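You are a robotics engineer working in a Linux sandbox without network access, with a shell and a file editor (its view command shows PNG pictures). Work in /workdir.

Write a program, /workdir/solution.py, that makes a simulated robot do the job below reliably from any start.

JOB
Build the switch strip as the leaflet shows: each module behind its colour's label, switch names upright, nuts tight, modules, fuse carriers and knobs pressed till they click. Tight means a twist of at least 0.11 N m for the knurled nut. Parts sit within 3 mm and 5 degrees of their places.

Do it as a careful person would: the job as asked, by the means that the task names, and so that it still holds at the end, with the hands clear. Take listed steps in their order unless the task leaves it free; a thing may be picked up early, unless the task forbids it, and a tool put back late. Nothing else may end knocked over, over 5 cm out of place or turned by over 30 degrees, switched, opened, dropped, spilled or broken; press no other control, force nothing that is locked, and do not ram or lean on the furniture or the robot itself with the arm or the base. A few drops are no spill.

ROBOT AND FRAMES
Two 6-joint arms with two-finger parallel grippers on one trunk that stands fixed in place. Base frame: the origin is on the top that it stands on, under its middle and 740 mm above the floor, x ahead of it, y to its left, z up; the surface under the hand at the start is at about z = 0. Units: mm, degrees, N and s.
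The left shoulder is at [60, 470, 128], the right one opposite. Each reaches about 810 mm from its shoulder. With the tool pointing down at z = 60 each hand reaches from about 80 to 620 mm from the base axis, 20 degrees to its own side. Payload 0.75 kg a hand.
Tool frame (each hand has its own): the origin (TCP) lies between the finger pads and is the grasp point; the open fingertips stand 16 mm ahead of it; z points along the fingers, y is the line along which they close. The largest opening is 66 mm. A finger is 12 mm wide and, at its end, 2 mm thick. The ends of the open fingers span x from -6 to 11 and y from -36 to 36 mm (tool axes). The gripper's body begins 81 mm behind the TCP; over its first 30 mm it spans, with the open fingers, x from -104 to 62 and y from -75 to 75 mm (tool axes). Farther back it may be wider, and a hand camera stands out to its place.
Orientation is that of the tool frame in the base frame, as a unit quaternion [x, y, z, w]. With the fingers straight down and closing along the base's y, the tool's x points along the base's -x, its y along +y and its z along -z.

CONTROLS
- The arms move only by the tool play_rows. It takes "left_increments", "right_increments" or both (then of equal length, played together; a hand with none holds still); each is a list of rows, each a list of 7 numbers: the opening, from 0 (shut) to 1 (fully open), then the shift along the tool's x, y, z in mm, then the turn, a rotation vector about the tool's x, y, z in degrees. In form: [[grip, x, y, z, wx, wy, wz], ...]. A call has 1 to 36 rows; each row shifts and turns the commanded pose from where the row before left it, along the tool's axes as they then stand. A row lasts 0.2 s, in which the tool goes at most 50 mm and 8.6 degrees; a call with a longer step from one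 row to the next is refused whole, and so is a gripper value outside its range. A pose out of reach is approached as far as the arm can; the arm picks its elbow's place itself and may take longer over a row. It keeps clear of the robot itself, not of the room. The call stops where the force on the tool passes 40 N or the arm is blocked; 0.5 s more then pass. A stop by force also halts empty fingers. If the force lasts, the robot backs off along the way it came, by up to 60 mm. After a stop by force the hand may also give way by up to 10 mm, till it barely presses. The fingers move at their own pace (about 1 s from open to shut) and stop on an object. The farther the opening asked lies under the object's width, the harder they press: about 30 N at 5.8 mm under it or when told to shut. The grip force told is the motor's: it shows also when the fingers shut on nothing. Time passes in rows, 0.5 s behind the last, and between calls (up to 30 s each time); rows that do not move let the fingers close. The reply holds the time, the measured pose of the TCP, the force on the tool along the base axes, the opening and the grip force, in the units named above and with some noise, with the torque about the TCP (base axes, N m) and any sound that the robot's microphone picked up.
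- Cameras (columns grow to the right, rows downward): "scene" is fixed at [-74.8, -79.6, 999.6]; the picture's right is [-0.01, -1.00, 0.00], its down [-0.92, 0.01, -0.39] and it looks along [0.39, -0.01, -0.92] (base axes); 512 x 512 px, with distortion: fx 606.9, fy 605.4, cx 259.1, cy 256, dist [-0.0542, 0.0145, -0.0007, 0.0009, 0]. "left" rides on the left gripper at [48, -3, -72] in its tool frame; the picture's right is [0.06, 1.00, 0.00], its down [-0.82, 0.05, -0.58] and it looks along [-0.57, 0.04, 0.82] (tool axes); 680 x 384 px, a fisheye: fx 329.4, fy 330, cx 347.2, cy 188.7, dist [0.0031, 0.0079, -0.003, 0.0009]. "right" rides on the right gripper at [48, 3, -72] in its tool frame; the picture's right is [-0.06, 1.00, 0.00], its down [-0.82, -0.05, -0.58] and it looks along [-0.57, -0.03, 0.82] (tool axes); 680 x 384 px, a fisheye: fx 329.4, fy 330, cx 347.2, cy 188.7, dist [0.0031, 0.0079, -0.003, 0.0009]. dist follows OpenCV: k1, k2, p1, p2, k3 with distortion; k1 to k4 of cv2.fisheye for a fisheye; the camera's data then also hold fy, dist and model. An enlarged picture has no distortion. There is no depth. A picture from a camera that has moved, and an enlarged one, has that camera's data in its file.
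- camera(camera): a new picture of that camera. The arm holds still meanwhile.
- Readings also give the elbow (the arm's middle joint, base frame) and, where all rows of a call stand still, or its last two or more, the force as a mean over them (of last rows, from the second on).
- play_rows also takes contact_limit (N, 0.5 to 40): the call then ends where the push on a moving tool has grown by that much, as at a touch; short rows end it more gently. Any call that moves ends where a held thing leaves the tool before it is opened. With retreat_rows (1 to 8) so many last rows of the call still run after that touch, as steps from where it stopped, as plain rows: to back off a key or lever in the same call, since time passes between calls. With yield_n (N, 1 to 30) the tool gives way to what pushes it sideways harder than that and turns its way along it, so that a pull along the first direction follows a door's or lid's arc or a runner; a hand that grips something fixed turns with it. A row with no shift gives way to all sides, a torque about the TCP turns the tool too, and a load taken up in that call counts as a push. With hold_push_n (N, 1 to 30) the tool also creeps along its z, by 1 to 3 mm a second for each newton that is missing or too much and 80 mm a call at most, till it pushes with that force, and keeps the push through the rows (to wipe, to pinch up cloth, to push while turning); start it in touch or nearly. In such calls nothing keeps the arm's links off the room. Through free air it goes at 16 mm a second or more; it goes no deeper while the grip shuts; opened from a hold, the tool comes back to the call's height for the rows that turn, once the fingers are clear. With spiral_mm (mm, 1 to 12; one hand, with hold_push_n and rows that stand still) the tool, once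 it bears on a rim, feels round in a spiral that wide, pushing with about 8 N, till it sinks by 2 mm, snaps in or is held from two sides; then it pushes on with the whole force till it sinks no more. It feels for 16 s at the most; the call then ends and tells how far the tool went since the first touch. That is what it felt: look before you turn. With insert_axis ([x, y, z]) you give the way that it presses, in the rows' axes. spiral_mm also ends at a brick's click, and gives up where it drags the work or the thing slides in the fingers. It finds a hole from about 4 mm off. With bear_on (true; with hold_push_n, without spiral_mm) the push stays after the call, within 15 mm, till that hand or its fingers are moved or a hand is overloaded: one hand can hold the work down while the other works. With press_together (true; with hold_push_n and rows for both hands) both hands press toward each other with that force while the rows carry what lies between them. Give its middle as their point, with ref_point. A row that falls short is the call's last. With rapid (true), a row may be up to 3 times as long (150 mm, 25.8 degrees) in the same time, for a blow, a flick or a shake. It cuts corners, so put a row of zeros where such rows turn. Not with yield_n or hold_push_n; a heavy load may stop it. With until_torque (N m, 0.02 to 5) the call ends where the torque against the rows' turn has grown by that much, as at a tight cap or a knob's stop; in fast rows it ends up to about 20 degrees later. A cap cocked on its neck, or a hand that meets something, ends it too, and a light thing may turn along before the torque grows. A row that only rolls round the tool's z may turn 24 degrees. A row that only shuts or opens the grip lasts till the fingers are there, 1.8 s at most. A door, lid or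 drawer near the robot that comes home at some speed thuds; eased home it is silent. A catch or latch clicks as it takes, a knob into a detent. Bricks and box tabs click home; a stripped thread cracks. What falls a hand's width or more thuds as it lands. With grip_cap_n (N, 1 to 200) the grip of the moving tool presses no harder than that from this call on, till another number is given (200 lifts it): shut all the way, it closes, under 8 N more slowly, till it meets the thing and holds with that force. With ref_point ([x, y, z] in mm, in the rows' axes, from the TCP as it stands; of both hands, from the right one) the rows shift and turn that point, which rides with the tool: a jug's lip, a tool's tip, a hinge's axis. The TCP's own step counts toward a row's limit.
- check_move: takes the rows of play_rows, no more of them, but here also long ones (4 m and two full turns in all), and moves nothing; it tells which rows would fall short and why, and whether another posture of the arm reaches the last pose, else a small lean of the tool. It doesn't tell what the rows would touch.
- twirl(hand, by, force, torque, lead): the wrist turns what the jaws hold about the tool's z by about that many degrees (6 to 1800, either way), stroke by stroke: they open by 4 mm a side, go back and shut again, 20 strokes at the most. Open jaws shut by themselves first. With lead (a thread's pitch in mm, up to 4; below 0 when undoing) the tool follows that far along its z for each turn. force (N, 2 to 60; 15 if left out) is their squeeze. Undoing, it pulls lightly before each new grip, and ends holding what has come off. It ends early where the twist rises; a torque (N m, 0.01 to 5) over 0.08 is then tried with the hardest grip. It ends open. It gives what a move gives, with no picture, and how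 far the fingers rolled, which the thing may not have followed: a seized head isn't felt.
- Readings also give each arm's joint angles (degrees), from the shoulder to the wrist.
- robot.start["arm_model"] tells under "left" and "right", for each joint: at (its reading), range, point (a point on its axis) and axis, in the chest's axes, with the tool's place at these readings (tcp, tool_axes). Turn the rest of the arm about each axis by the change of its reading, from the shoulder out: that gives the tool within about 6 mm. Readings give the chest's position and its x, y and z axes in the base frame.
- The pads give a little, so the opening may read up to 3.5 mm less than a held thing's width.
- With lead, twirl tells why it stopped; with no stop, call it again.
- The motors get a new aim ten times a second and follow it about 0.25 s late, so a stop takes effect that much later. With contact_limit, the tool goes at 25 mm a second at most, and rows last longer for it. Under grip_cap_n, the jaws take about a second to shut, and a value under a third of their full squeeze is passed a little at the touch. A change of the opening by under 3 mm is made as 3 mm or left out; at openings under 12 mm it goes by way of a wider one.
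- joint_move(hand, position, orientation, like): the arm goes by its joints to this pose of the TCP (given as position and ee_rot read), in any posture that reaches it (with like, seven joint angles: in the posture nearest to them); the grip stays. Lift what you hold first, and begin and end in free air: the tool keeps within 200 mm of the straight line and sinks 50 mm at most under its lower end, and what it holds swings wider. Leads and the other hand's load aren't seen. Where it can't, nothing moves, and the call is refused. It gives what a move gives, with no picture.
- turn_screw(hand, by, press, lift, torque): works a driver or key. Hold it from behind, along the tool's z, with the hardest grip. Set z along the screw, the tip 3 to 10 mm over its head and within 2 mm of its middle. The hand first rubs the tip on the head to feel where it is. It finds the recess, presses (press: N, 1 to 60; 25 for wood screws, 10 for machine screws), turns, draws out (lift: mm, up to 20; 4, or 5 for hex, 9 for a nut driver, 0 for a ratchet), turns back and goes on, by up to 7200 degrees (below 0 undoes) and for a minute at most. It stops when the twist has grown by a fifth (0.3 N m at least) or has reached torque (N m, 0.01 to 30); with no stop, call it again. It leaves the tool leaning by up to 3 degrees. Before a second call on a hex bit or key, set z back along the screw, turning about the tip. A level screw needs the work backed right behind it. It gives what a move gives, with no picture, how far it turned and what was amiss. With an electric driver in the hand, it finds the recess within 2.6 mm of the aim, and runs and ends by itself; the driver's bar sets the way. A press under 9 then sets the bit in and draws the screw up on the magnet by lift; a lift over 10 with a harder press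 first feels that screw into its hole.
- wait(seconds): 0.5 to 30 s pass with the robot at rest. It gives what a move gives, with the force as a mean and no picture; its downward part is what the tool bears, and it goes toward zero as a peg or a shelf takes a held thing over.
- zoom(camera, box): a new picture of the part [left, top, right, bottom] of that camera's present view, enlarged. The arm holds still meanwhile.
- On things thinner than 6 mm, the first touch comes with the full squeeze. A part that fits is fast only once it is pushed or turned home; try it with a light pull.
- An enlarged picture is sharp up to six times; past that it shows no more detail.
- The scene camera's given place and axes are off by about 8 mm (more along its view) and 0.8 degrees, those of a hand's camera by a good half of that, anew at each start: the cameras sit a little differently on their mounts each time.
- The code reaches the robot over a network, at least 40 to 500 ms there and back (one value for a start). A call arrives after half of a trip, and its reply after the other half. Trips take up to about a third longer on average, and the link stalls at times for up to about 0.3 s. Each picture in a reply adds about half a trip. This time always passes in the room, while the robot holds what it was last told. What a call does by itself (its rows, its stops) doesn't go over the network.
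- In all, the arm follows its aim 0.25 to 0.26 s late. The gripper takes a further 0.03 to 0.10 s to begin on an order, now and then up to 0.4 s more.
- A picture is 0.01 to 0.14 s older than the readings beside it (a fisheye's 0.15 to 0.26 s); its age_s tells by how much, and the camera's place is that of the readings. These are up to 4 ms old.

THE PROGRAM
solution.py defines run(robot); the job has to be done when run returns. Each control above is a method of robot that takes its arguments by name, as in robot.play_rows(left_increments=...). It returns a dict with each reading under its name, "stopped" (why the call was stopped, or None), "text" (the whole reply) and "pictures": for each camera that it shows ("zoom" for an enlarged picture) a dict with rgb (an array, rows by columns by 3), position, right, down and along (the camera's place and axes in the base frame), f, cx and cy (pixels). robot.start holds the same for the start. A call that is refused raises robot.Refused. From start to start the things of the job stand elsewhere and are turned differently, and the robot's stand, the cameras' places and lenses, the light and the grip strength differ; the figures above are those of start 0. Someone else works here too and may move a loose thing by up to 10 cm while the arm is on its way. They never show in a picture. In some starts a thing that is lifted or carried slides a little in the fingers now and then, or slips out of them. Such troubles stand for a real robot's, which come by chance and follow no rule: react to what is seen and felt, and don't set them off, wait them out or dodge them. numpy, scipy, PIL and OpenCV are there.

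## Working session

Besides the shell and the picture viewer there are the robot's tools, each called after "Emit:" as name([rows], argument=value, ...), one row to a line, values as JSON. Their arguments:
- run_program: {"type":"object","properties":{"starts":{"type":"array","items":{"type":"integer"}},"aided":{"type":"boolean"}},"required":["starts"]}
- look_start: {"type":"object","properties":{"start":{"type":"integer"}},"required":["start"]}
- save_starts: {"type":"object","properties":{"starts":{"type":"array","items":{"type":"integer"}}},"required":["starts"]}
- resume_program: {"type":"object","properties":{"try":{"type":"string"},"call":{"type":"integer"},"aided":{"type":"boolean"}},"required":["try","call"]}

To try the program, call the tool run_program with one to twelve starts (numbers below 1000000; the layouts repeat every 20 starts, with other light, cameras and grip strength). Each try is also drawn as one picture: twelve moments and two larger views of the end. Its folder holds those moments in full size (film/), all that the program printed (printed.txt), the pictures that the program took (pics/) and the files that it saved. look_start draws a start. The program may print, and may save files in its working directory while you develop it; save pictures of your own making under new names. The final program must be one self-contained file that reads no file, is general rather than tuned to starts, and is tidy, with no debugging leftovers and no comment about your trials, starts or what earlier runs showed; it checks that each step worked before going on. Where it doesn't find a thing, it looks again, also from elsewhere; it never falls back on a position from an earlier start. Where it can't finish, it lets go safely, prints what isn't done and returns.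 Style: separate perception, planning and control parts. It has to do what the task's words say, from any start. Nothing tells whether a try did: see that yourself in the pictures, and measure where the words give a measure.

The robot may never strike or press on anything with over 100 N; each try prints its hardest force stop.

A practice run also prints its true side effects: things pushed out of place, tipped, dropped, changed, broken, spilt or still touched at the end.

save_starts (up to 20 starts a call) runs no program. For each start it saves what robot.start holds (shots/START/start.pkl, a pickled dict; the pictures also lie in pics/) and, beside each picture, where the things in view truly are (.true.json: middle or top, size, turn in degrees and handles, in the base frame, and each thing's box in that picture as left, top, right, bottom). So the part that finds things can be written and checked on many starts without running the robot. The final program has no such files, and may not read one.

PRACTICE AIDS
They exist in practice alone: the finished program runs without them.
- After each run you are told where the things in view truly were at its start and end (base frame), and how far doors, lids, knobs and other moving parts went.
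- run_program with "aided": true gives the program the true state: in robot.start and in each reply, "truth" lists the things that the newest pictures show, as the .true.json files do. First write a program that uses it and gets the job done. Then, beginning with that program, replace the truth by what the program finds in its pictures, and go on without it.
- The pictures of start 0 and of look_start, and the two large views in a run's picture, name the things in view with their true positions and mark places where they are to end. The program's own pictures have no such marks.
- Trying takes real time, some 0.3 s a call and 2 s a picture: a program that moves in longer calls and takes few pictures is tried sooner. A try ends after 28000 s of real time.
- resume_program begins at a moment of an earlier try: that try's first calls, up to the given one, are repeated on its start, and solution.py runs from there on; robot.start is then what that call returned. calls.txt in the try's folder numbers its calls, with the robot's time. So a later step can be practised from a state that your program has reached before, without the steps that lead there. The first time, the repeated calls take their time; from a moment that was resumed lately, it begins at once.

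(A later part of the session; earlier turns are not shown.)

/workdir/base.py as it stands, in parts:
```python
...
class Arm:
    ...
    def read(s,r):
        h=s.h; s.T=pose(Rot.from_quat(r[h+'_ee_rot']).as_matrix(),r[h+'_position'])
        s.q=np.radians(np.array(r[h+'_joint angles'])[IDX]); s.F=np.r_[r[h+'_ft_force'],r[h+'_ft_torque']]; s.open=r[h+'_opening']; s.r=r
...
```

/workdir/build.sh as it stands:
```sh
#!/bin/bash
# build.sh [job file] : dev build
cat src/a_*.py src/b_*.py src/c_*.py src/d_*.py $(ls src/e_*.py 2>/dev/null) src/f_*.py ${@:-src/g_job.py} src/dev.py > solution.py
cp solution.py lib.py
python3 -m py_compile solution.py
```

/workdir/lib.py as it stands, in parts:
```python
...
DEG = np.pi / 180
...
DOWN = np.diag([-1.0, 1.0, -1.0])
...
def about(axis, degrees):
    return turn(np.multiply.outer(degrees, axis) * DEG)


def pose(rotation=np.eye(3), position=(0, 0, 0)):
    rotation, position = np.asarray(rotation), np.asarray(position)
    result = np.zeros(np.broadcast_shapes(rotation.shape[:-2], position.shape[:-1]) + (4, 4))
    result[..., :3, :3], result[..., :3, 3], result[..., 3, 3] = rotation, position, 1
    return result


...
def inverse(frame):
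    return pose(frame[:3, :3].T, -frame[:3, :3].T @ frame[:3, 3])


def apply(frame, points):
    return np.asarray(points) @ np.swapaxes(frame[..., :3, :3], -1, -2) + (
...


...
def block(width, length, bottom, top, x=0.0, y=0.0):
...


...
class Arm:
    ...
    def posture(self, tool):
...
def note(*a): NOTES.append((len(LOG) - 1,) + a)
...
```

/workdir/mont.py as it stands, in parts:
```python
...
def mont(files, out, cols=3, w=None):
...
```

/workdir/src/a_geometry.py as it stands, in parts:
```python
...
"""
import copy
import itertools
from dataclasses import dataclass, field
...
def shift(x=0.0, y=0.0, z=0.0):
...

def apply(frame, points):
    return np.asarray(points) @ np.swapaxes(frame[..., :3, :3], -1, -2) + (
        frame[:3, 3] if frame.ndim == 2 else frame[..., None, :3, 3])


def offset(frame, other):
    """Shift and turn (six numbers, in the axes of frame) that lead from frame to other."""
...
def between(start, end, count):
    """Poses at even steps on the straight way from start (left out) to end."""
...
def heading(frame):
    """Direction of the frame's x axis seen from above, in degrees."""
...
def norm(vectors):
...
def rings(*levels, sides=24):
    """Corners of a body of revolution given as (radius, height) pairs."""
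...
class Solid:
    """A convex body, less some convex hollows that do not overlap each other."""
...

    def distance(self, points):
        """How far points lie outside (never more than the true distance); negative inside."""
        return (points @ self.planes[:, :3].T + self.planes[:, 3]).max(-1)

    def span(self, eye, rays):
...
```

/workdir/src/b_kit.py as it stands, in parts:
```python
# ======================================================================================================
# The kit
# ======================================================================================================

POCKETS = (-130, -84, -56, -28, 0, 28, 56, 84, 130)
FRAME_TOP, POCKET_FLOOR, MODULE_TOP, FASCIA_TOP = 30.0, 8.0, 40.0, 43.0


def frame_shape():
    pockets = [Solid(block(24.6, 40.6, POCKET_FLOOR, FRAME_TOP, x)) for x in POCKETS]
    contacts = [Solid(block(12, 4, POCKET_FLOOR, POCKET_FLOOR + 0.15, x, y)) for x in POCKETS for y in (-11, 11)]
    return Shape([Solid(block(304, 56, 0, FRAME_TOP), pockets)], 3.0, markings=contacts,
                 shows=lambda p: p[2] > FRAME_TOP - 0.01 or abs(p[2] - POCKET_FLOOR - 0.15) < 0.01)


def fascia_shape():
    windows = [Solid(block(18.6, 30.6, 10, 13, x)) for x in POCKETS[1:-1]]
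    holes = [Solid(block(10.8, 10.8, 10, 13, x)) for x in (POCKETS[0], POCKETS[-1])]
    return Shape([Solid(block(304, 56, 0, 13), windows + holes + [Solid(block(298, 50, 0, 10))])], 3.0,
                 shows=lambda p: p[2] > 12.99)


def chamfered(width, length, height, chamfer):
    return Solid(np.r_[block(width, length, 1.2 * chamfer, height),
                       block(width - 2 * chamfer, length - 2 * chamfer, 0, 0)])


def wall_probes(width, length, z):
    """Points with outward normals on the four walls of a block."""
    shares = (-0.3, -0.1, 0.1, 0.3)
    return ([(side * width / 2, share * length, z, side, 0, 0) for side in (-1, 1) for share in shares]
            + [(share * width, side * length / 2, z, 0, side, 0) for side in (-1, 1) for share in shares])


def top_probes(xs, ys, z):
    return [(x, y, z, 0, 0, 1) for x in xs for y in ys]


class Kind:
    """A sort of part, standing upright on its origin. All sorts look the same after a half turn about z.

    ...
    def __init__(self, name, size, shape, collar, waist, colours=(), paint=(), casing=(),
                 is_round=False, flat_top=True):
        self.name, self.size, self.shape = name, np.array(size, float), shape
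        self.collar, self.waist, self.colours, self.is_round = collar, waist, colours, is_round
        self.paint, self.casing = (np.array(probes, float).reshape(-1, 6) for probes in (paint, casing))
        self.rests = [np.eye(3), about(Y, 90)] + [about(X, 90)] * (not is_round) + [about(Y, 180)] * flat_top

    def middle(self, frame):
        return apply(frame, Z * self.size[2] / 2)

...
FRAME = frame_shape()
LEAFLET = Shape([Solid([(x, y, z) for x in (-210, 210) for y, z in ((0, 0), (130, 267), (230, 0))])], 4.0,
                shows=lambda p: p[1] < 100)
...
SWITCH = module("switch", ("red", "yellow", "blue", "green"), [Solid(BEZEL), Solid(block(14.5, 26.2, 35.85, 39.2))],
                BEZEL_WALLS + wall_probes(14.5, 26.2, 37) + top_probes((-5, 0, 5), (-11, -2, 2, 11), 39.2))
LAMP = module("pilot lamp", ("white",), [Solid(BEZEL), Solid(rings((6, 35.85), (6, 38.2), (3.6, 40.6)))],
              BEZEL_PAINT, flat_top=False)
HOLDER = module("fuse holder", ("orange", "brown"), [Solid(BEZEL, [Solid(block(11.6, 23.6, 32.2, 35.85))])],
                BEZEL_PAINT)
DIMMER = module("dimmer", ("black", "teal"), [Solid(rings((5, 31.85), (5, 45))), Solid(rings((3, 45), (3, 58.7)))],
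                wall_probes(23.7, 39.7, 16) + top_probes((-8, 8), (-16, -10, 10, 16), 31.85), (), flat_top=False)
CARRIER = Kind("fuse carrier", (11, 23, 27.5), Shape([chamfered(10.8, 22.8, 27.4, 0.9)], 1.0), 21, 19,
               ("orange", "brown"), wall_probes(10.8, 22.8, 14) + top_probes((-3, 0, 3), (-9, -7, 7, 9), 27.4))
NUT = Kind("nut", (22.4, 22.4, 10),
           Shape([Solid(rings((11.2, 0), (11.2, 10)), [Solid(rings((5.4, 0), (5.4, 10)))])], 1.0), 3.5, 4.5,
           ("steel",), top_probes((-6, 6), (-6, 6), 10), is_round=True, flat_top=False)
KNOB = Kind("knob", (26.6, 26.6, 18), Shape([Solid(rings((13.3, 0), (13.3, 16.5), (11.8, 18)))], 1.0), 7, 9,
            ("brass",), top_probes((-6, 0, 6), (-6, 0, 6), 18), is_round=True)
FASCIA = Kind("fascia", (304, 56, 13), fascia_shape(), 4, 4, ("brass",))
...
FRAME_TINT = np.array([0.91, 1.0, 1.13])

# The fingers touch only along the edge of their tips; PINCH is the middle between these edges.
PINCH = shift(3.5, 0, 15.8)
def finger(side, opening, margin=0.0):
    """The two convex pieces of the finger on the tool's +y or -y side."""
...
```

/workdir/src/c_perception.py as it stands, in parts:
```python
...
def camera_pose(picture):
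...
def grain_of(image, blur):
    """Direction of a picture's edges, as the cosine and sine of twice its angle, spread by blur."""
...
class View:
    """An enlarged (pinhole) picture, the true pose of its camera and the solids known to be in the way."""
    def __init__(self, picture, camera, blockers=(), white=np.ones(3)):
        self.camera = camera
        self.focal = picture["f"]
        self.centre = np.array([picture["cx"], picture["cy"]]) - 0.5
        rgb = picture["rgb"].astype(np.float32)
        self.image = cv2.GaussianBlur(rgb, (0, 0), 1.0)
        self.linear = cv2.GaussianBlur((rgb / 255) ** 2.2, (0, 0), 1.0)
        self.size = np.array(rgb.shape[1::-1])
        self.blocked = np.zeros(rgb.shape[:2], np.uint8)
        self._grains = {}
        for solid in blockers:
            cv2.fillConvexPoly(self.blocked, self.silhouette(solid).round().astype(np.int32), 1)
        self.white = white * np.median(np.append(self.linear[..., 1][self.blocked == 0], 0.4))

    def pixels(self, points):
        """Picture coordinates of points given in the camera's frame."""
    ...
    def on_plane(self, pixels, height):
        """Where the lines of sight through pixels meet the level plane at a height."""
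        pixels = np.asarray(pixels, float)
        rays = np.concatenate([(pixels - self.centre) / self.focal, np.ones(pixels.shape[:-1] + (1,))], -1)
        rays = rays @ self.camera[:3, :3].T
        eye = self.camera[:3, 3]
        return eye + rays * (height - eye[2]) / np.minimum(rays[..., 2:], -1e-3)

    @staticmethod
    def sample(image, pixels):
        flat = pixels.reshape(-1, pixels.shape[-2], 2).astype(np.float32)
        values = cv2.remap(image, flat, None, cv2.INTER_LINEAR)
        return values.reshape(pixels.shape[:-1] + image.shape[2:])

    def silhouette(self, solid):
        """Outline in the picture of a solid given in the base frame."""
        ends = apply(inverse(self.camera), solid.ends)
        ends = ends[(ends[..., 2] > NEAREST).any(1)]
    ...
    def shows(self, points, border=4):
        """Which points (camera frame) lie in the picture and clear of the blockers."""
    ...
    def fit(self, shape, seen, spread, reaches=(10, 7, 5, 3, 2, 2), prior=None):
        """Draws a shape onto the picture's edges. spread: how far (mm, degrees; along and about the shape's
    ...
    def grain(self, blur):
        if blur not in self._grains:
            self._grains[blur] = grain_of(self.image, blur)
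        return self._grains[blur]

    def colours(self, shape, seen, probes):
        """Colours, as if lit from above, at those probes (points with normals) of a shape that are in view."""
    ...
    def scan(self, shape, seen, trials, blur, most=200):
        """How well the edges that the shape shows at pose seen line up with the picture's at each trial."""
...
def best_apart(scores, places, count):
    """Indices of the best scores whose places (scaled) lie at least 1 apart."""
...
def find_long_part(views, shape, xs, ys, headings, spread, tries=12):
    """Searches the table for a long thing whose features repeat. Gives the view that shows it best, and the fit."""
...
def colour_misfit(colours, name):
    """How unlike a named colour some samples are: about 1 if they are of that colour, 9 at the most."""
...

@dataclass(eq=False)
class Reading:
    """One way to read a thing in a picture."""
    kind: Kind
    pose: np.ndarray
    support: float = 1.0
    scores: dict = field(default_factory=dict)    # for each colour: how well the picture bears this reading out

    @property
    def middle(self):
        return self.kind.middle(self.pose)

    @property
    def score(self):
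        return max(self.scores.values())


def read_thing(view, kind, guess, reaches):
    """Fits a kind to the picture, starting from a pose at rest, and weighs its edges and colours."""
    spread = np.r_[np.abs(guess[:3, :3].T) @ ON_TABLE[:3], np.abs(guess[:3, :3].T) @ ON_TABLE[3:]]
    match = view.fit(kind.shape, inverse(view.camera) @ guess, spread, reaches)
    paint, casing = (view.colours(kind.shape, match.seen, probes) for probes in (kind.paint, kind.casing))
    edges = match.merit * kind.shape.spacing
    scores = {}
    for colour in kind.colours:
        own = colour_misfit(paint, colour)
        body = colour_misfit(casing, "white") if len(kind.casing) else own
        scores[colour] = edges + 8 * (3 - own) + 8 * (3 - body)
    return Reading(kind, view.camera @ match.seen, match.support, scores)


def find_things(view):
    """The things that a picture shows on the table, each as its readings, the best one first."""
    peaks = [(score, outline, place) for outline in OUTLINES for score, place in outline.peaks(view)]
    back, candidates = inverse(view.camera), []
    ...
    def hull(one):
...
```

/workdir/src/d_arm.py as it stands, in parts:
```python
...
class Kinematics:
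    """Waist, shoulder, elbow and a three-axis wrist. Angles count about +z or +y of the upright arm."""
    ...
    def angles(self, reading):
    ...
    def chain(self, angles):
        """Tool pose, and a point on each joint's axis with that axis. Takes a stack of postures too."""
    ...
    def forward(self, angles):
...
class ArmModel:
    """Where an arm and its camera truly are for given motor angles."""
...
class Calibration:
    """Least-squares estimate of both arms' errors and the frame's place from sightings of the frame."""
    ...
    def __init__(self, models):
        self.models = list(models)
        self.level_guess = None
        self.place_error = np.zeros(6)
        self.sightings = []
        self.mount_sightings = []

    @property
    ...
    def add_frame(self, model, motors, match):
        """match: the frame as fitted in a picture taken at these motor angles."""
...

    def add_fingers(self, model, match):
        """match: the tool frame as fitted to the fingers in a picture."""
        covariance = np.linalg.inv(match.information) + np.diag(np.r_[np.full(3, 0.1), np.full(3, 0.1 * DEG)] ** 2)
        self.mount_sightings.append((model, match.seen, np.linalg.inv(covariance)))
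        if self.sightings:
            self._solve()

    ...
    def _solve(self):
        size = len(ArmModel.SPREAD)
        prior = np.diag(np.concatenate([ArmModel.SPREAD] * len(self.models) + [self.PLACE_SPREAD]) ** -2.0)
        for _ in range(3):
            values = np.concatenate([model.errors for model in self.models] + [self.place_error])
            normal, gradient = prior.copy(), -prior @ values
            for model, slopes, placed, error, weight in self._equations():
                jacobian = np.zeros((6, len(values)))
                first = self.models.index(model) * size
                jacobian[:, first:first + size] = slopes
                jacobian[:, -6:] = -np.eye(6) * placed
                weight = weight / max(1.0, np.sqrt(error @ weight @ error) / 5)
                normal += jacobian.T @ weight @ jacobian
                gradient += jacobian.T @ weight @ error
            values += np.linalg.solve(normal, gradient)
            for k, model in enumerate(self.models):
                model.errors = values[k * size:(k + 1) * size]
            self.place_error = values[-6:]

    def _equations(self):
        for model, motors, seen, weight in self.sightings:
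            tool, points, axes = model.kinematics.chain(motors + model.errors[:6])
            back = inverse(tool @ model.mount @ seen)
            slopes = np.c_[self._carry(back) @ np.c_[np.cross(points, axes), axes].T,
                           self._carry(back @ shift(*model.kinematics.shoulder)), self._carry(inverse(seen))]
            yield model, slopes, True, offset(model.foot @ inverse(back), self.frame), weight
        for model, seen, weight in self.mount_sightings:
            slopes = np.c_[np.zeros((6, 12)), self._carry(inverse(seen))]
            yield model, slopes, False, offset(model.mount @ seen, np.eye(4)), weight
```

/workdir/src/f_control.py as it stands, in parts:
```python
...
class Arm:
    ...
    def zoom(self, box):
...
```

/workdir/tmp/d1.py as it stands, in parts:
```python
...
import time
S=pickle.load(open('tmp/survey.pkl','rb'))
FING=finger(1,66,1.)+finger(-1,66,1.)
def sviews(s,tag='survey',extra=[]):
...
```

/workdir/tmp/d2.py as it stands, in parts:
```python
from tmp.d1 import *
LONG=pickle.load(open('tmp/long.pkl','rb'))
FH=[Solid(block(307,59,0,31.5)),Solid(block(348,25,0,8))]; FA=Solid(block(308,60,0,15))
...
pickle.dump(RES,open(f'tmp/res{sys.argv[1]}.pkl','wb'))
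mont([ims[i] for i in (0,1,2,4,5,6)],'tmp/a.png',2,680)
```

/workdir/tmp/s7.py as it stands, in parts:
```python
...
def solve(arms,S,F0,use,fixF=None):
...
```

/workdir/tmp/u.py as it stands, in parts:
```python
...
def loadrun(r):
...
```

View /workdir/runs/015_start0/film.png

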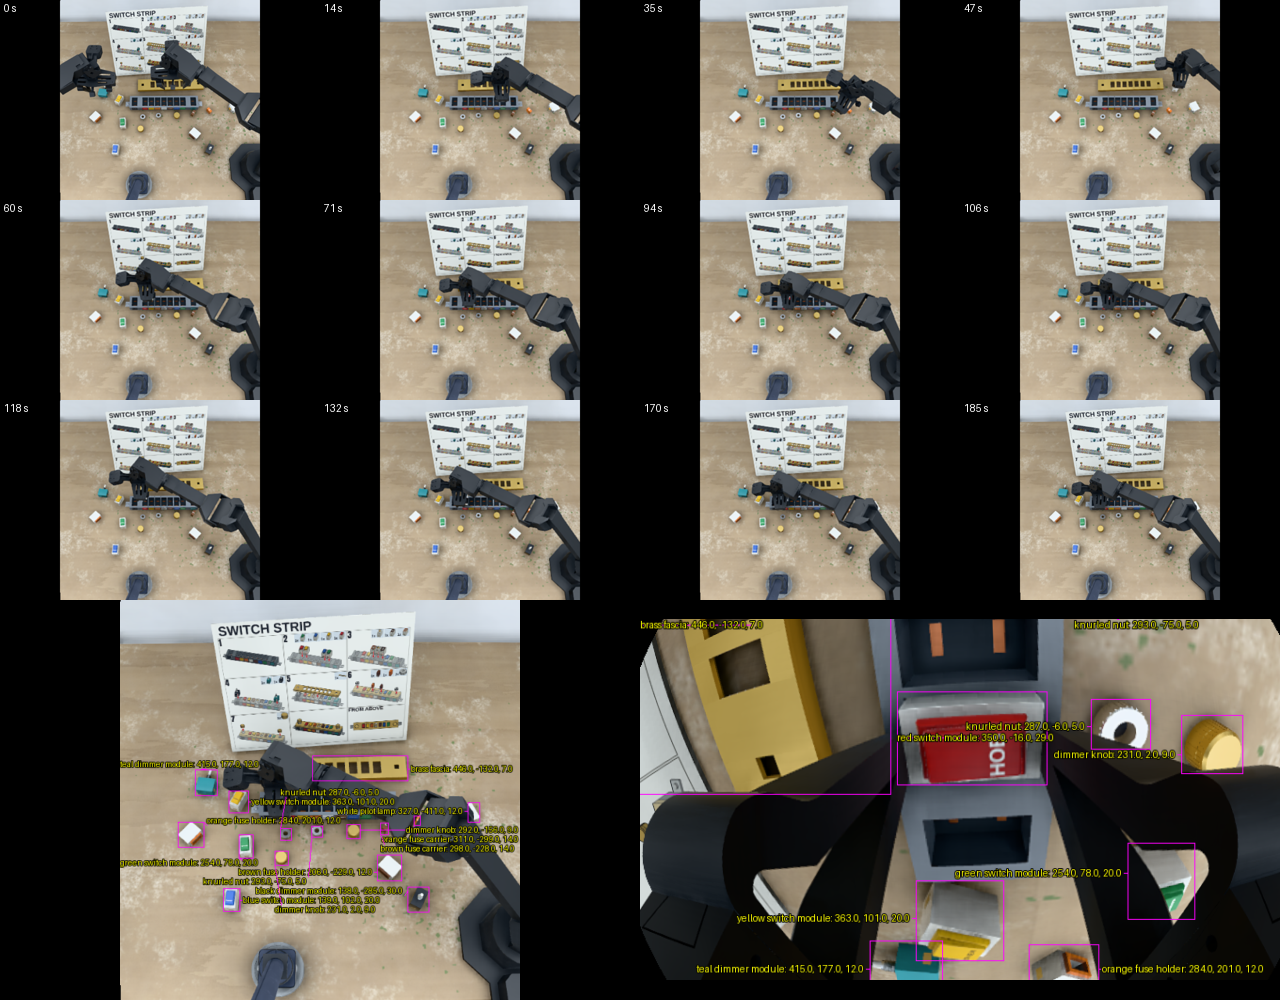

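```bash
cd /workdir && python3 - <<'E'
import pickle,numpy as np
np.set_printoptions(precision=1,suppress=True,linewidth=170)
S=pickle.load(open('tmp/survey.pkl','rb')); LONG=pickle.load(open('tmp/long.pkl','rb'))
import cv2
from mont import mont
from tmp.u import *
ims=[]
for k in range(20):
    im=np.full((560,1000,3),255,np.uint8)
    def px(p): p=np.asarray(p); return np.c_[480-p[...,1],620-p[...,0]].astype(np.int32)
    def poly(c,col): cv2.polylines(im,[cv2.convexHull(px(c))],True,col,2)
    poly(apply(S[k]['frame'],FRAME.corners),(0,0,0)); poly(apply(LONG[k][0],FASCIA.shape.corners),(0,150,200)); poly(apply(LONG[k][1],LEAFLET.corners),(200,200,200))
    for t in S[k]['truth']:
        if 'fascia' in t['name']: continue
        c=t['name'].split()[0]; col=dict(red=(0,0,255),yellow=(0,220,220),blue=(255,0,0),green=(0,180,0),white=(150,150,150),orange=(0,120,255),brown=(30,60,120),black=(0,0,0),teal=(150,150,0),knurled=(180,120,180),dimmer=(0,150,200))[c]
        s=t['size']; 
        if t['tilt']>45: s=[s[2],s[1]]
        cv2.fillPoly(im,[cv2.convexHull(px(apply(pose(about(Z,t['yaw']),t['centre']),block(s[0],s[1],0,1))))],col)
        if t['tilt']>45: cv2.circle(im,tuple(px(np.array(t['centre']))[0].tolist()),8,(255,255,255),-1)
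    cv2.putText(im,str(k),(10,50),0,2,(0,0,0),3); ims.append(im)
mont(ims,'tmp/a.png',4,480)
E
```

```text
(no output)
```

View /workdir/tmp/a.png

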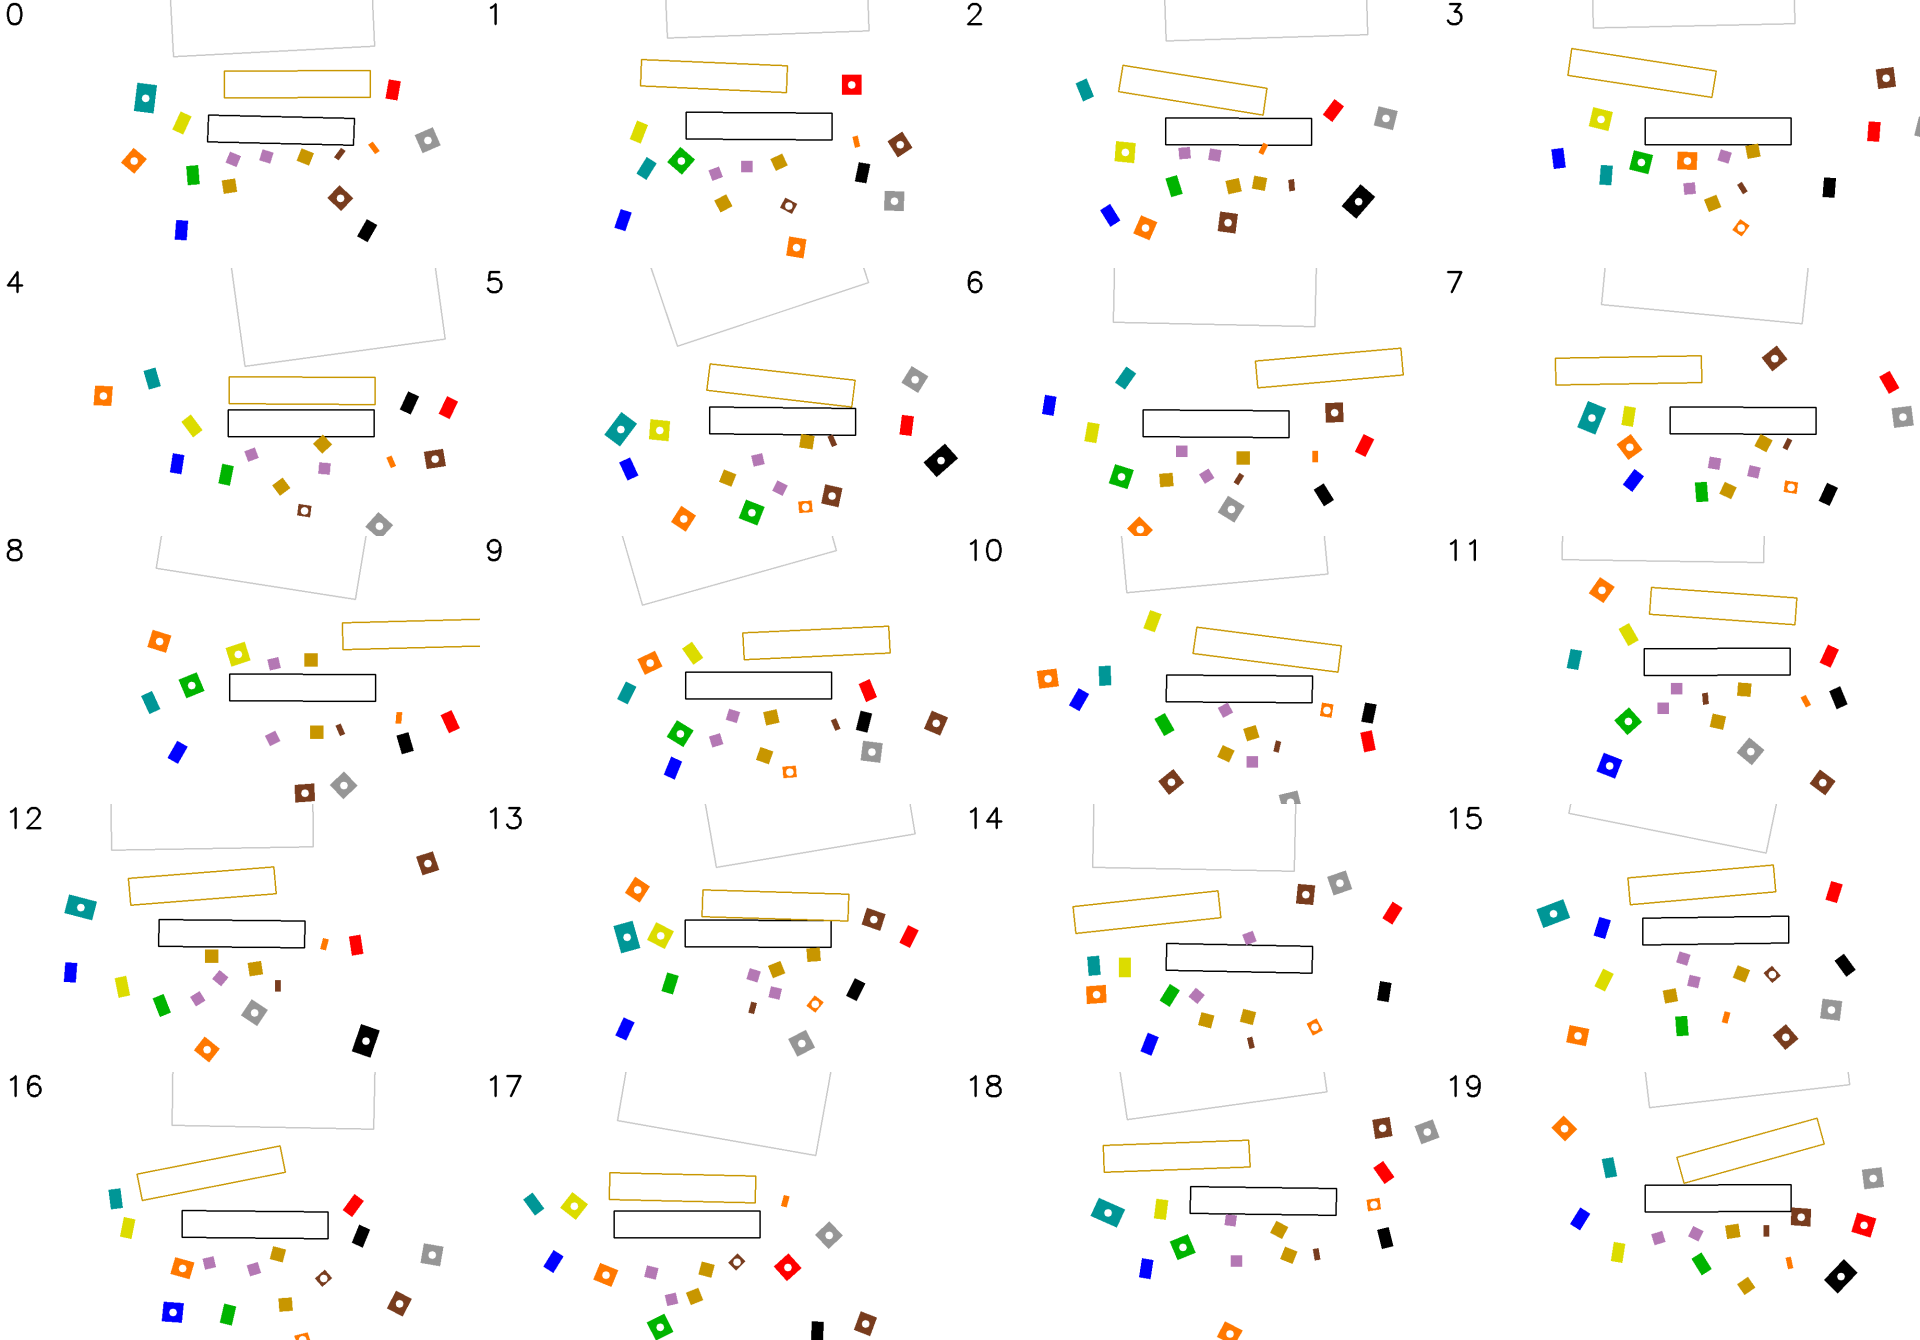

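```bash
cd /workdir && python3 - <<'E'
from tmp.u import *
L,N,arms=loadrun('015_start0')
for h,a in arms.items():
    k=a.kinematics; print(h,k.limits/DEG,k.shoulder,k.upper,k.forearm,k.hand,np.arctan2(k.upper[0],k.upper[2])/DEG,a.motors/DEG)
    print(a.posture(pose(DOWN,[300,480 if h=='left' else -480,250]))/DEG)
print([l[2] for l in L if l[0]=='play_rows'][5].keys())
S=pickle.load(open('tmp/survey.pkl','rb'))
for k in range(20):
    f=[t for t in S[k]['truth'] if 'fascia' in t['name']][0]; print(k,f['centre'],f['yaw'],S[k]['frame'][:2,3].round(),end=' | ')
E
grep -n "def \|^class " vis.py | head -30
```

```text
left [[-175.  175.]
 [-104.   70.]
 [   2.  178.]
 [-175.  175.]
 [-105.  126.]
 [-175.  175.]] [ 60. 470. 128.] [ 59.52  -0.   300.01] 300.02711544125475 199.7549749067592 11.220910199438011 [-50.89  11.21  77.68   0.01  92.48 -50.6 ]
[  2.39 -22.35 108.21   0.    94.14   2.39]
right [[-175.  175.]
 [-104.   70.]
 [   2.  178.]
 [-175.  175.]
 [-105.  126.]
 [-175.  175.]] [  60. -470.  128.] [ 59.48  -0.   300.  ] 300.03806425185456 199.75832898780465 11.215307942835457 [52.05 16.46 70.23  0.08 94.74 51.6 ]
[ -2.39 -22.35 108.2    0.    94.14  -2.39]
dict_keys(['stopped', 'text', 'clock', 'left_position', 'left_ee_rot', 'left_ft_force', 'left_ft_torque', 'left_opening', 'left_gripper_force', 'left_joint angles', 'left_elbow', 'right_position', 'right_ee_rot', 'right_ft_force', 'right_ft_torque', 'right_opening', 'right_gripper_force', 'right_joint angles', 'right_elbow', "right joints allow a turn about the tool's z of", 'chest position', 'chest axes', 'truth', 'pictures'])
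0 [446.0, -132.0, 7.0] -89.0 [ 348. -105.] | 1 [454.0, -6.0, 7.0] 88.0 [ 357. -102.] | 2 [437.0, -6.0, 7.0] -99.0 [ 345. -101.] | 3 [472.0, 59.0, 7.0] -99.0 [ 346. -100.] | 4 [368.0, -152.0, 7.0] -90.0 [ 296. -148.] | 5 [375.0, -146.0, 7.0] -96.0 [ 300. -151.] | 6 [419.0, -285.0, 7.0] 96.0 [295. -54.] | 7 [404.0, 88.0, 7.0] -89.0 [ 301. -151.] | 8 [412.0, -386.0, 7.0] -88.0 [ 303. -150.] | 9 [389.0, -220.0, 7.0] 93.0 [ 307. -101.] | 10 [382.0, -158.0, 7.0] 83.0 [ 300. -102.] | 11 [467.0, -112.0, 7.0] 86.0 [357. -98.] | 12 [448.0, 63.0, 7.0] -85.0 [349.  -3.] | 13 [410.0, -136.0, 7.0] -92.0 [349. -99.] | 14 [393.0, 94.0, 7.0] -83.0 [ 297. -102.] | 15 [447.0, -73.0, 7.0] 94.0 [356. -94.] | 16 [405.0, 43.0, 7.0] -79.0 [301. -52.] | 17 [377.0, 59.0, 7.0] -91.0 [301.  49.] | 18 [443.0, 32.0, 7.0] 93.0 [ 350. -152.] | 19 [449.0, -168.0, 7.0] -75.0 [356. -99.] | 3:class Solid:
5:    def __init__(s,pts,hollows=(),crease=35):
13:    def span(s,o,d):
17:    def thickness(s,o,d):
22:def boxpts(sx,sy,z0,z1,x=0,y=0):
24:def ring(r,z,n=24):
26:class Shape:
27:    def __init__(s,solids,step=2.,keep=None,lines=()):
36:    def hides(s,eye,X):
40:    def seen(s,eye):
44:def xf(T,X): return X@T[:3,:3].T+T[:3,3]
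46:class View:
47:    def __init__(s,pic,T=None,blur=1.):
51:    def px(s,Xc): return s.f*Xc[...,:2]/np.maximum(Xc[...,2:],1e-3)+s.c
52:    def usable(s,u,m=3):
55:    def sample(s,u,img=None):
57:    def outline(s,shape,M,others=()):
65:    def edges(s,u,n,R):
78:def fit(v,shape,M,sig=(30,30,30,10,10,10),ranges=(12,8,5,3,2,2),others=(),M0=None):
94:def draw(v,items,scale=1):
101:def strip_shape(step=3.):
105:def fascia_shape(L=304,Wd=56,H=13,sx=19,sy=31,hole=11,t=3,step=3.):
108:def grain(v,blur):
113:def scan(v,G,shape,M,moves,n=250):
123:def finger_mask(v):
128:def find_big(v,sh,W,deg=7,K=12):
```

```bash
cd /workdir && cat > tmp/l1.py <<'E'
from tmp.d1 import *
ims=[]
for k in range(0,20,2):
  for v in sviews(S[k],'labels'):
    xs,zs=np.meshgrid(np.arange(-155,155,.4),np.arange(34,-4,-.4))
    p=apply(inverse(v.camera)@S[k]['frame'],np.stack([xs,xs*0-28,zs],-1))
    im=cv2.remap(v.image,v.pixels(p).astype(np.float32),None,cv2.INTER_LINEAR)
    ims.append(im.astype(np.uint8)[:,:,::-1])
cv2.imwrite('tmp/a.png',np.hstack([np.vstack(ims[0::2]),np.vstack(ims[1::2])]))
E
python3 -m tmp.l1
```

```text
(no output)
```

View /workdir/tmp/a.png

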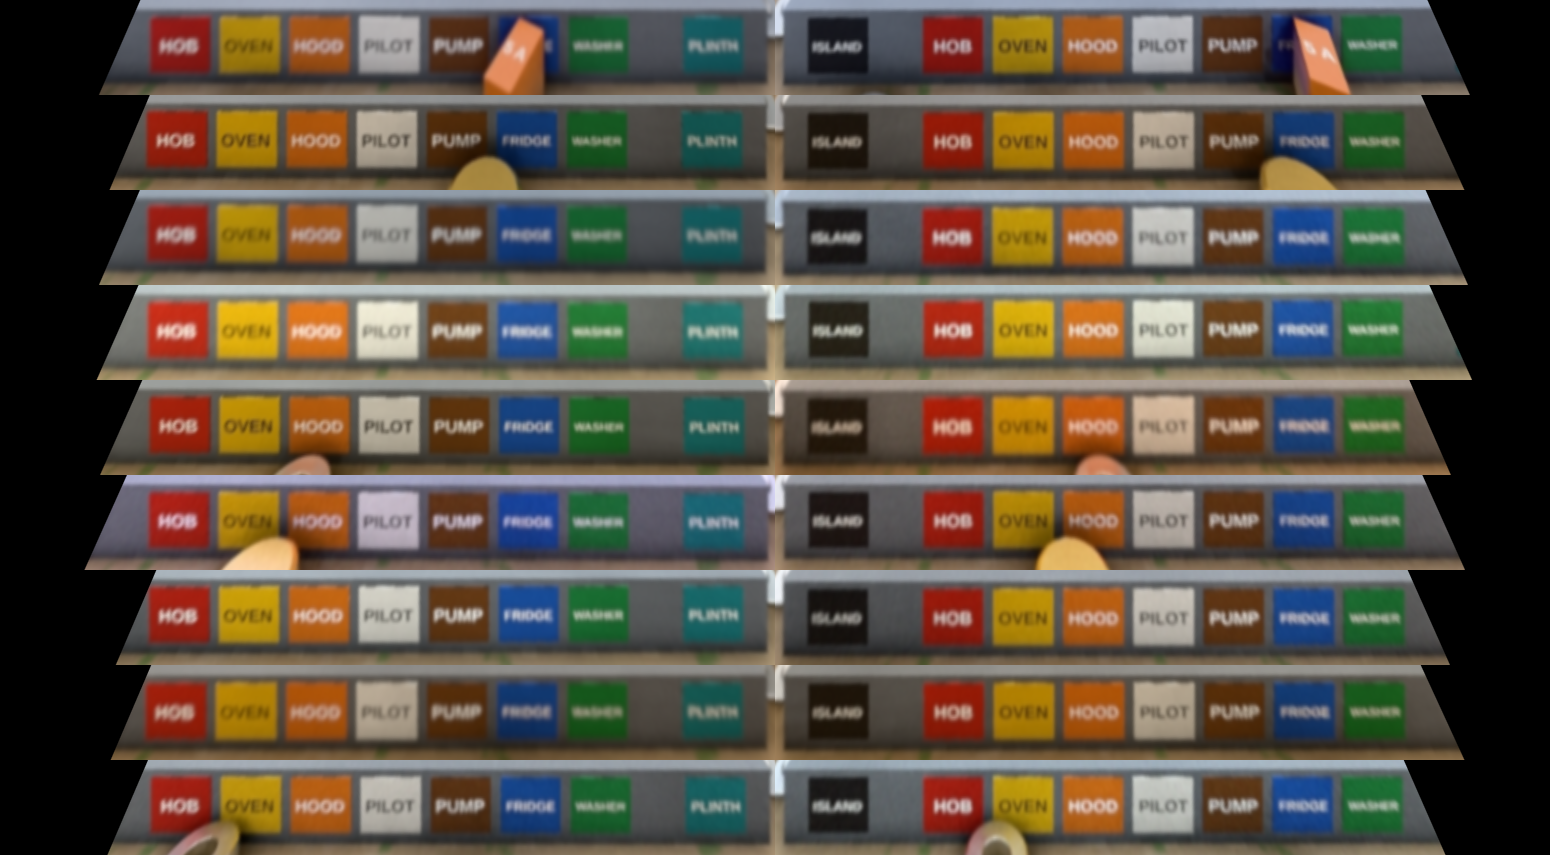

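```bash
cd /workdir && python3 - <<'E'
import re
p='src/a_geometry.py'; s=open(p).read()
s=s.replace('''class Shape:
''','''def skin(corners, spacing):
    """Points strewn over the surface of the convex body with these corners."""
    points = []
    for triangle in corners[ConvexHull(corners).simplices]:
        count = int(norm(triangle - np.roll(triangle, 1, 0)).max() / spacing) + 1
        shares = np.array([(i, j, count - i - j) for i in range(count + 1) for j in range(count + 1 - i)])
        points.append(shares @ triangle / count)
    points = np.vstack(points)
    return np.vstack([corners, points[np.unique((points / spacing).round(), axis=0, return_index=True)[1]]])


class Shape:
''')
open(p,'w').write(s)

p='src/b_kit.py'; s=open(p).read()
s=s.replace('''        self.rests = [np.eye(3), about(Y, 90)] + [about(X, 90)] * (not is_round) + [about(Y, 180)] * flat_top
''','''        self.rests = [np.eye(3), about(Y, 90)] + [about(X, 90)] * (not is_round) + [about(Y, 180)] * flat_top
        self.hull = Solid(shape.corners)
        self.skin = skin(shape.corners[ConvexHull(shape.corners).vertices], 9)
''')
s=s.replace('''POCKETS = (-130, -84, -56, -28, 0, 28, 56, 84, 130)
''','''POCKETS = (-130, -84, -56, -28, 0, 28, 56, 84, 130)
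LEAFLET_COLOURS = ("black", "red", "yellow", "orange", "white", "brown", "blue", "green", "teal")
''')
s=s.replace('''# The fingers touch only''','''
@dataclass(eq=False)
class Seat:
    """The place of one part on the strip, and how far above it the part first meets what it goes into."""
    kind: Kind
    colour: str
    x: float
    z: float
    entry: float
    filled: bool = False

    @property
    def place(self):
        return shift(self.x, 0, self.z)

    def __str__(self):
        return f"{self.colour} {self.kind.name} at {self.x:+.0f} mm"


def leaflet_steps(pocket_of):
    """The seats, grouped by the leaflet's steps. pocket_of tells where each colour's label is."""
    def modules(*kinds):
        return [Seat(kind, colour, pocket_of[colour], POCKET_FLOOR, FRAME_TOP - POCKET_FLOOR)
                for kind in kinds for colour in kind.colours]

    def on_dimmers(kind, z, entry):
        return [Seat(kind, kind.colours[0], pocket_of[colour], z, entry) for colour in DIMMER.colours]

    carriers = [Seat(CARRIER, colour, pocket_of[colour], 26, 18) for colour in CARRIER.colours]
    return [modules(SWITCH), modules(LAMP, HOLDER), modules(DIMMER), [Seat(FASCIA, "brass", 0, FRAME_TOP, 13)],
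            carriers + on_dimmers(NUT, FASCIA_TOP, 10), on_dimmers(KNOB, 53.5, 13.5)]


# The fingers touch only''')
open(p,'w').write(s)

p='src/c_perception.py'; s=open(p).read()
s=s.replace('''            self._grains[blur] = grain_of(self.image, blur)
''','''            self._grains[blur] = grain_of(self.image, blur) * (self.blocked == 0)[..., None]
''')
s=s.replace('''    return Reading(kind, view.camera @ match.seen, match.support, scores)
''','''    place = view.camera @ match.seen
    if kind is SWITCH and upright(place) and name_contrast(view, match.seen) < 1:
        place = place @ HALF_TURN
    return Reading(kind, place, match.support, scores)
''')
s=s.replace('''def read_thing(''','''def name_contrast(view, seen):
    """How much more lettering an upright switch shows on the -y half of its rocker than on the other."""
    def lettering(side):
        xs, ys = np.meshgrid(np.arange(-5.2, 5.3, 0.4), side * np.arange(4, 10.6, 0.5))
        pixels = view.pixels(apply(seen, np.stack([xs, ys, np.full_like(xs, 39.2)], -1)))
        patch = view.sample(view.image, pixels).min(2)
        return np.abs(patch[:, 2:] - patch[:, :-2]).mean() + np.abs(patch[2:] - patch[:-2]).mean() + 0.3
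    return lettering(-1) / lettering(1)


def read_thing(''')
s+='''

def white_of(view, strip):
    """What white looks like to a camera, judged by the frame's grey top."""
    probes = np.array(top_probes(np.arange(-140, 141, 10), (-24.5, 24.5), FRAME_TOP))
    grey = np.median(view.colours(FRAME, inverse(view.camera) @ strip, probes) * view.white, 0)
    return grey / grey[1] / FRAME_TINT


def read_labels(views, strip):
    """The pocket behind each colour's label. Where a label is hidden or unclear the leaflet decides."""
    misfits = 2.0 - 2.0 * np.eye(len(POCKETS))
    for column, x in enumerate(POCKETS):
        probes = np.array([(x + dx, -28.1, 23, 0, -1, 0) for dx in (-8, -3, 3, 8)])
        samples = np.vstack([view.colours(FRAME, inverse(view.camera) @ strip, probes) for view in views])
        misfits[:, column] += [colour_misfit(samples, colour) for colour in LEAFLET_COLOURS]
    return {LEAFLET_COLOURS[row]: POCKETS[column] for row, column in zip(*linear_sum_assignment(misfits))}


def relocate(view, kind, place, reach=10):
    """Reads a thing anew that is expected to rest within reach of a pose."""
    steps = np.arange(-reach, reach + 0.1)
    moves = np.array(list(itertools.product(steps, steps, (0,) if kind.is_round else (-6, -3, 0, 3, 6))))
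    trials = pose(about(Z, moves[:, 2]) @ place[:3, :3], place[:3, 3] + moves * (1, 1, 0))
    back = inverse(view.camera)
    scores = view.scan(kind.shape, back @ place, back @ trials, 3)
    return max((read_thing(view, kind, trials[k], (10, 7, 5, 3, 2, 2))
                for k in best_apart(scores, moves / (3, 3, 9), 3)), key=lambda reading: reading.support)


def find_held(view, kind, tool, held):
    """Fits a part that the fingers hold, expected at pose held in the tool frame."""
    moves = np.array(list(itertools.product(np.arange(-4, 4.1, 0.5), (-0.7, 0, 0.7), np.arange(-3, 4.6, 0.75),
                                            (-3, 0, 3))))
    back = inverse(view.camera) @ tool
    trials = back @ PINCH @ pose(about(Y, moves[:, 3]), moves[:, :3]) @ inverse(PINCH) @ held
    scores = view.scan(kind.shape, back @ held, trials, 2.5)
    return max((view.fit(kind.shape, trials[k], (2, 2, 2, 3, 3, 3), (8, 6, 4, 3, 2, 2))
                for k in best_apart(scores, moves / (1, 1, 1.5, 3), 4)), key=lambda match: match.support)


@dataclass(eq=False)
class Thing:
    """A loose thing on the table: the ways to read it, the best first, and whether that is from a close look."""
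    readings: list
    checked: bool = False

    @property
    def middle(self):
        return self.readings[0].middle

    def read_as(self, seat):
        return next((one for one in self.readings if one.kind is seat.kind and seat.colour in one.scores), None)


class World:
    """What is known of the table."""

    STRIP = (Solid(block(304, 56, 0, FRAME_TOP)), Solid(block(346, 24, 0, 8)))
    ROBOT = (Solid(rings((60, 0), (60, 30), (30, 60), (30, 900), sides=8)),
             *(Solid(rings((115, 0), (115, 20), (70, 130), sides=8) + (60, y, 0)) for y in (-470, 470)))
    SAME_PLACE = 22

    def __init__(self):
        self.strip = self.leaflet = None
        self.things, self.seats = [], []

    def fixtures(self):
        """The strip with the parts that are in it, and the robot's post and feet."""
        fitted = [solid.placed(self.strip @ seat.place) for seat in self.seats if seat.filled
                  for solid in seat.kind.shape.solids]
        return [solid.placed(self.strip) for solid in self.STRIP] + fitted + list(self.ROBOT)

    def blockers(self, fascia=True):
        """The large things, whose edges are not to be taken for those of small parts."""
        large = self.fixtures() + [solid.placed(self.leaflet) for solid in LEAFLET.solids if self.leaflet is not None]
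        large += [FASCIA.hull.placed(thing.readings[0].pose) for thing in self.things
                  if fascia and thing.readings[0].kind is FASCIA]
        return [solid.grown(1.5) for solid in large]

    def near(self, point, small=True):
        things = [thing for thing in self.things if (thing.readings[0].kind is not FASCIA) == small]
        nearest = min(things, key=lambda thing: norm(thing.middle - point), default=None)
        return nearest if nearest and norm(nearest.middle - point) < self.SAME_PLACE else None

    def absorb(self, found):
        """Takes in what a picture shows. What a close look has told is kept."""
        for readings in found:
            known = self.near(readings[0].middle)
            if known is None:
                self.things.append(Thing(readings))
            elif not known.checked and readings[0].score > known.readings[0].score:
                known.readings = readings

    def thing_for(self, seat):
        """The thing that goes to a seat when all are shared out among the empty seats, or None."""
        def doubt(thing, empty):
            reading, best = thing.read_as(empty), thing.readings[0]
            if reading is None:
                return 1000
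            return best.score - reading.scores[empty.colour] + 40 * max(0.85 - best.support, 0)

        empties = [other for other in self.seats if not other.filled]
        doubts = [[doubt(thing, empty) for thing in self.things] + [45] * len(empties) for empty in empties]
        chosen = linear_sum_assignment(doubts)[1][empties.index(seat)]
        return self.things[chosen] if chosen < len(self.things) else None
'''
open(p,'w').write(s)

p='src/a_geometry.py'; s=open(p).read()
s=s.replace('''def apply(''','''HALF_TURN = pose(about(Z, 180))


def upright(frame):
    return frame[2, 2] > 0.9


def apply(''')
s=s.replace('''    def distance(self, points):
        """How far points lie outside (never more than the true distance); negative inside."""
        return (points @ self.planes[:, :3].T + self.planes[:, 3]).max(-1)
''','''    def grown(self, margin):
        """The solid with its corners pushed outward along each axis."""
        return Solid(self.corners + margin * np.sign(self.corners - self.corners.mean(0)))
''')
open(p,'w').write(s)

p='src/d_arm.py'; s=open(p).read()
a=s.index('    def add_fingers'); b=s.index('    @staticmethod\n    def _carry'); s=s[:a]+s[b:]
a=s.index('        for model, seen, weight in self.mount_sightings:'); s=s[:a].rstrip()+'\n\n\n'
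s=s.replace("        self.mount_sightings = []\n","").replace("slopes, True, offset","slopes, offset").replace("model, slopes, placed, error","model, slopes, error").replace("-np.eye(6) * placed","-np.eye(6)")
open(p,'w').write(s)
E
cat > src/e_plan.py <<'E'
# ======================================================================================================
# Planning
# ======================================================================================================

FULL_OPENING = 66.0
PLAY = 9.0          # how much wider than a part the fingers open to pass it
STAGING_COST = 3.0


def hand_body():
    """Points on the gripper's body, its two cameras and the wrist, in the tool frame."""
    rail, camera = block(70, 154, -125, -81, x=-5), block(38, 50, -120, -66, x=47)
    back_camera = np.r_[block(0.1, 46, -125, -94, x=-104), block(0.1, 46, -150, -81, x=-40)]
    return np.vstack([skin(part, 15) for part in (rail, camera, back_camera, rings((45, -230), (45, -125), sides=8))])


HAND_BODY = hand_body()
FINGER = np.vstack([skin(piece.corners, spacing) for piece, spacing in zip(finger(1, 0), (4, 12))])


def finger_points(opening):
    spread = FINGER + Y * opening / 2
    return np.vstack([spread, spread * (1, -1, 1)])


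class Terrain:
    """The height of all that a hand must keep clear of, mapped once with a tight and once with a roomy margin."""

    CORNER, SIZE = np.array([-250, -850]), (1150, 1700)

    def __init__(self, world, without=None):
        if world.leaflet is None:
            bodies = [block(2000, 2000, 0, 70), *self.tent(pose(about(Z, -90), (420, 0, 0)), 800)]
            bodies += [solid.corners for solid in World.ROBOT]
        else:
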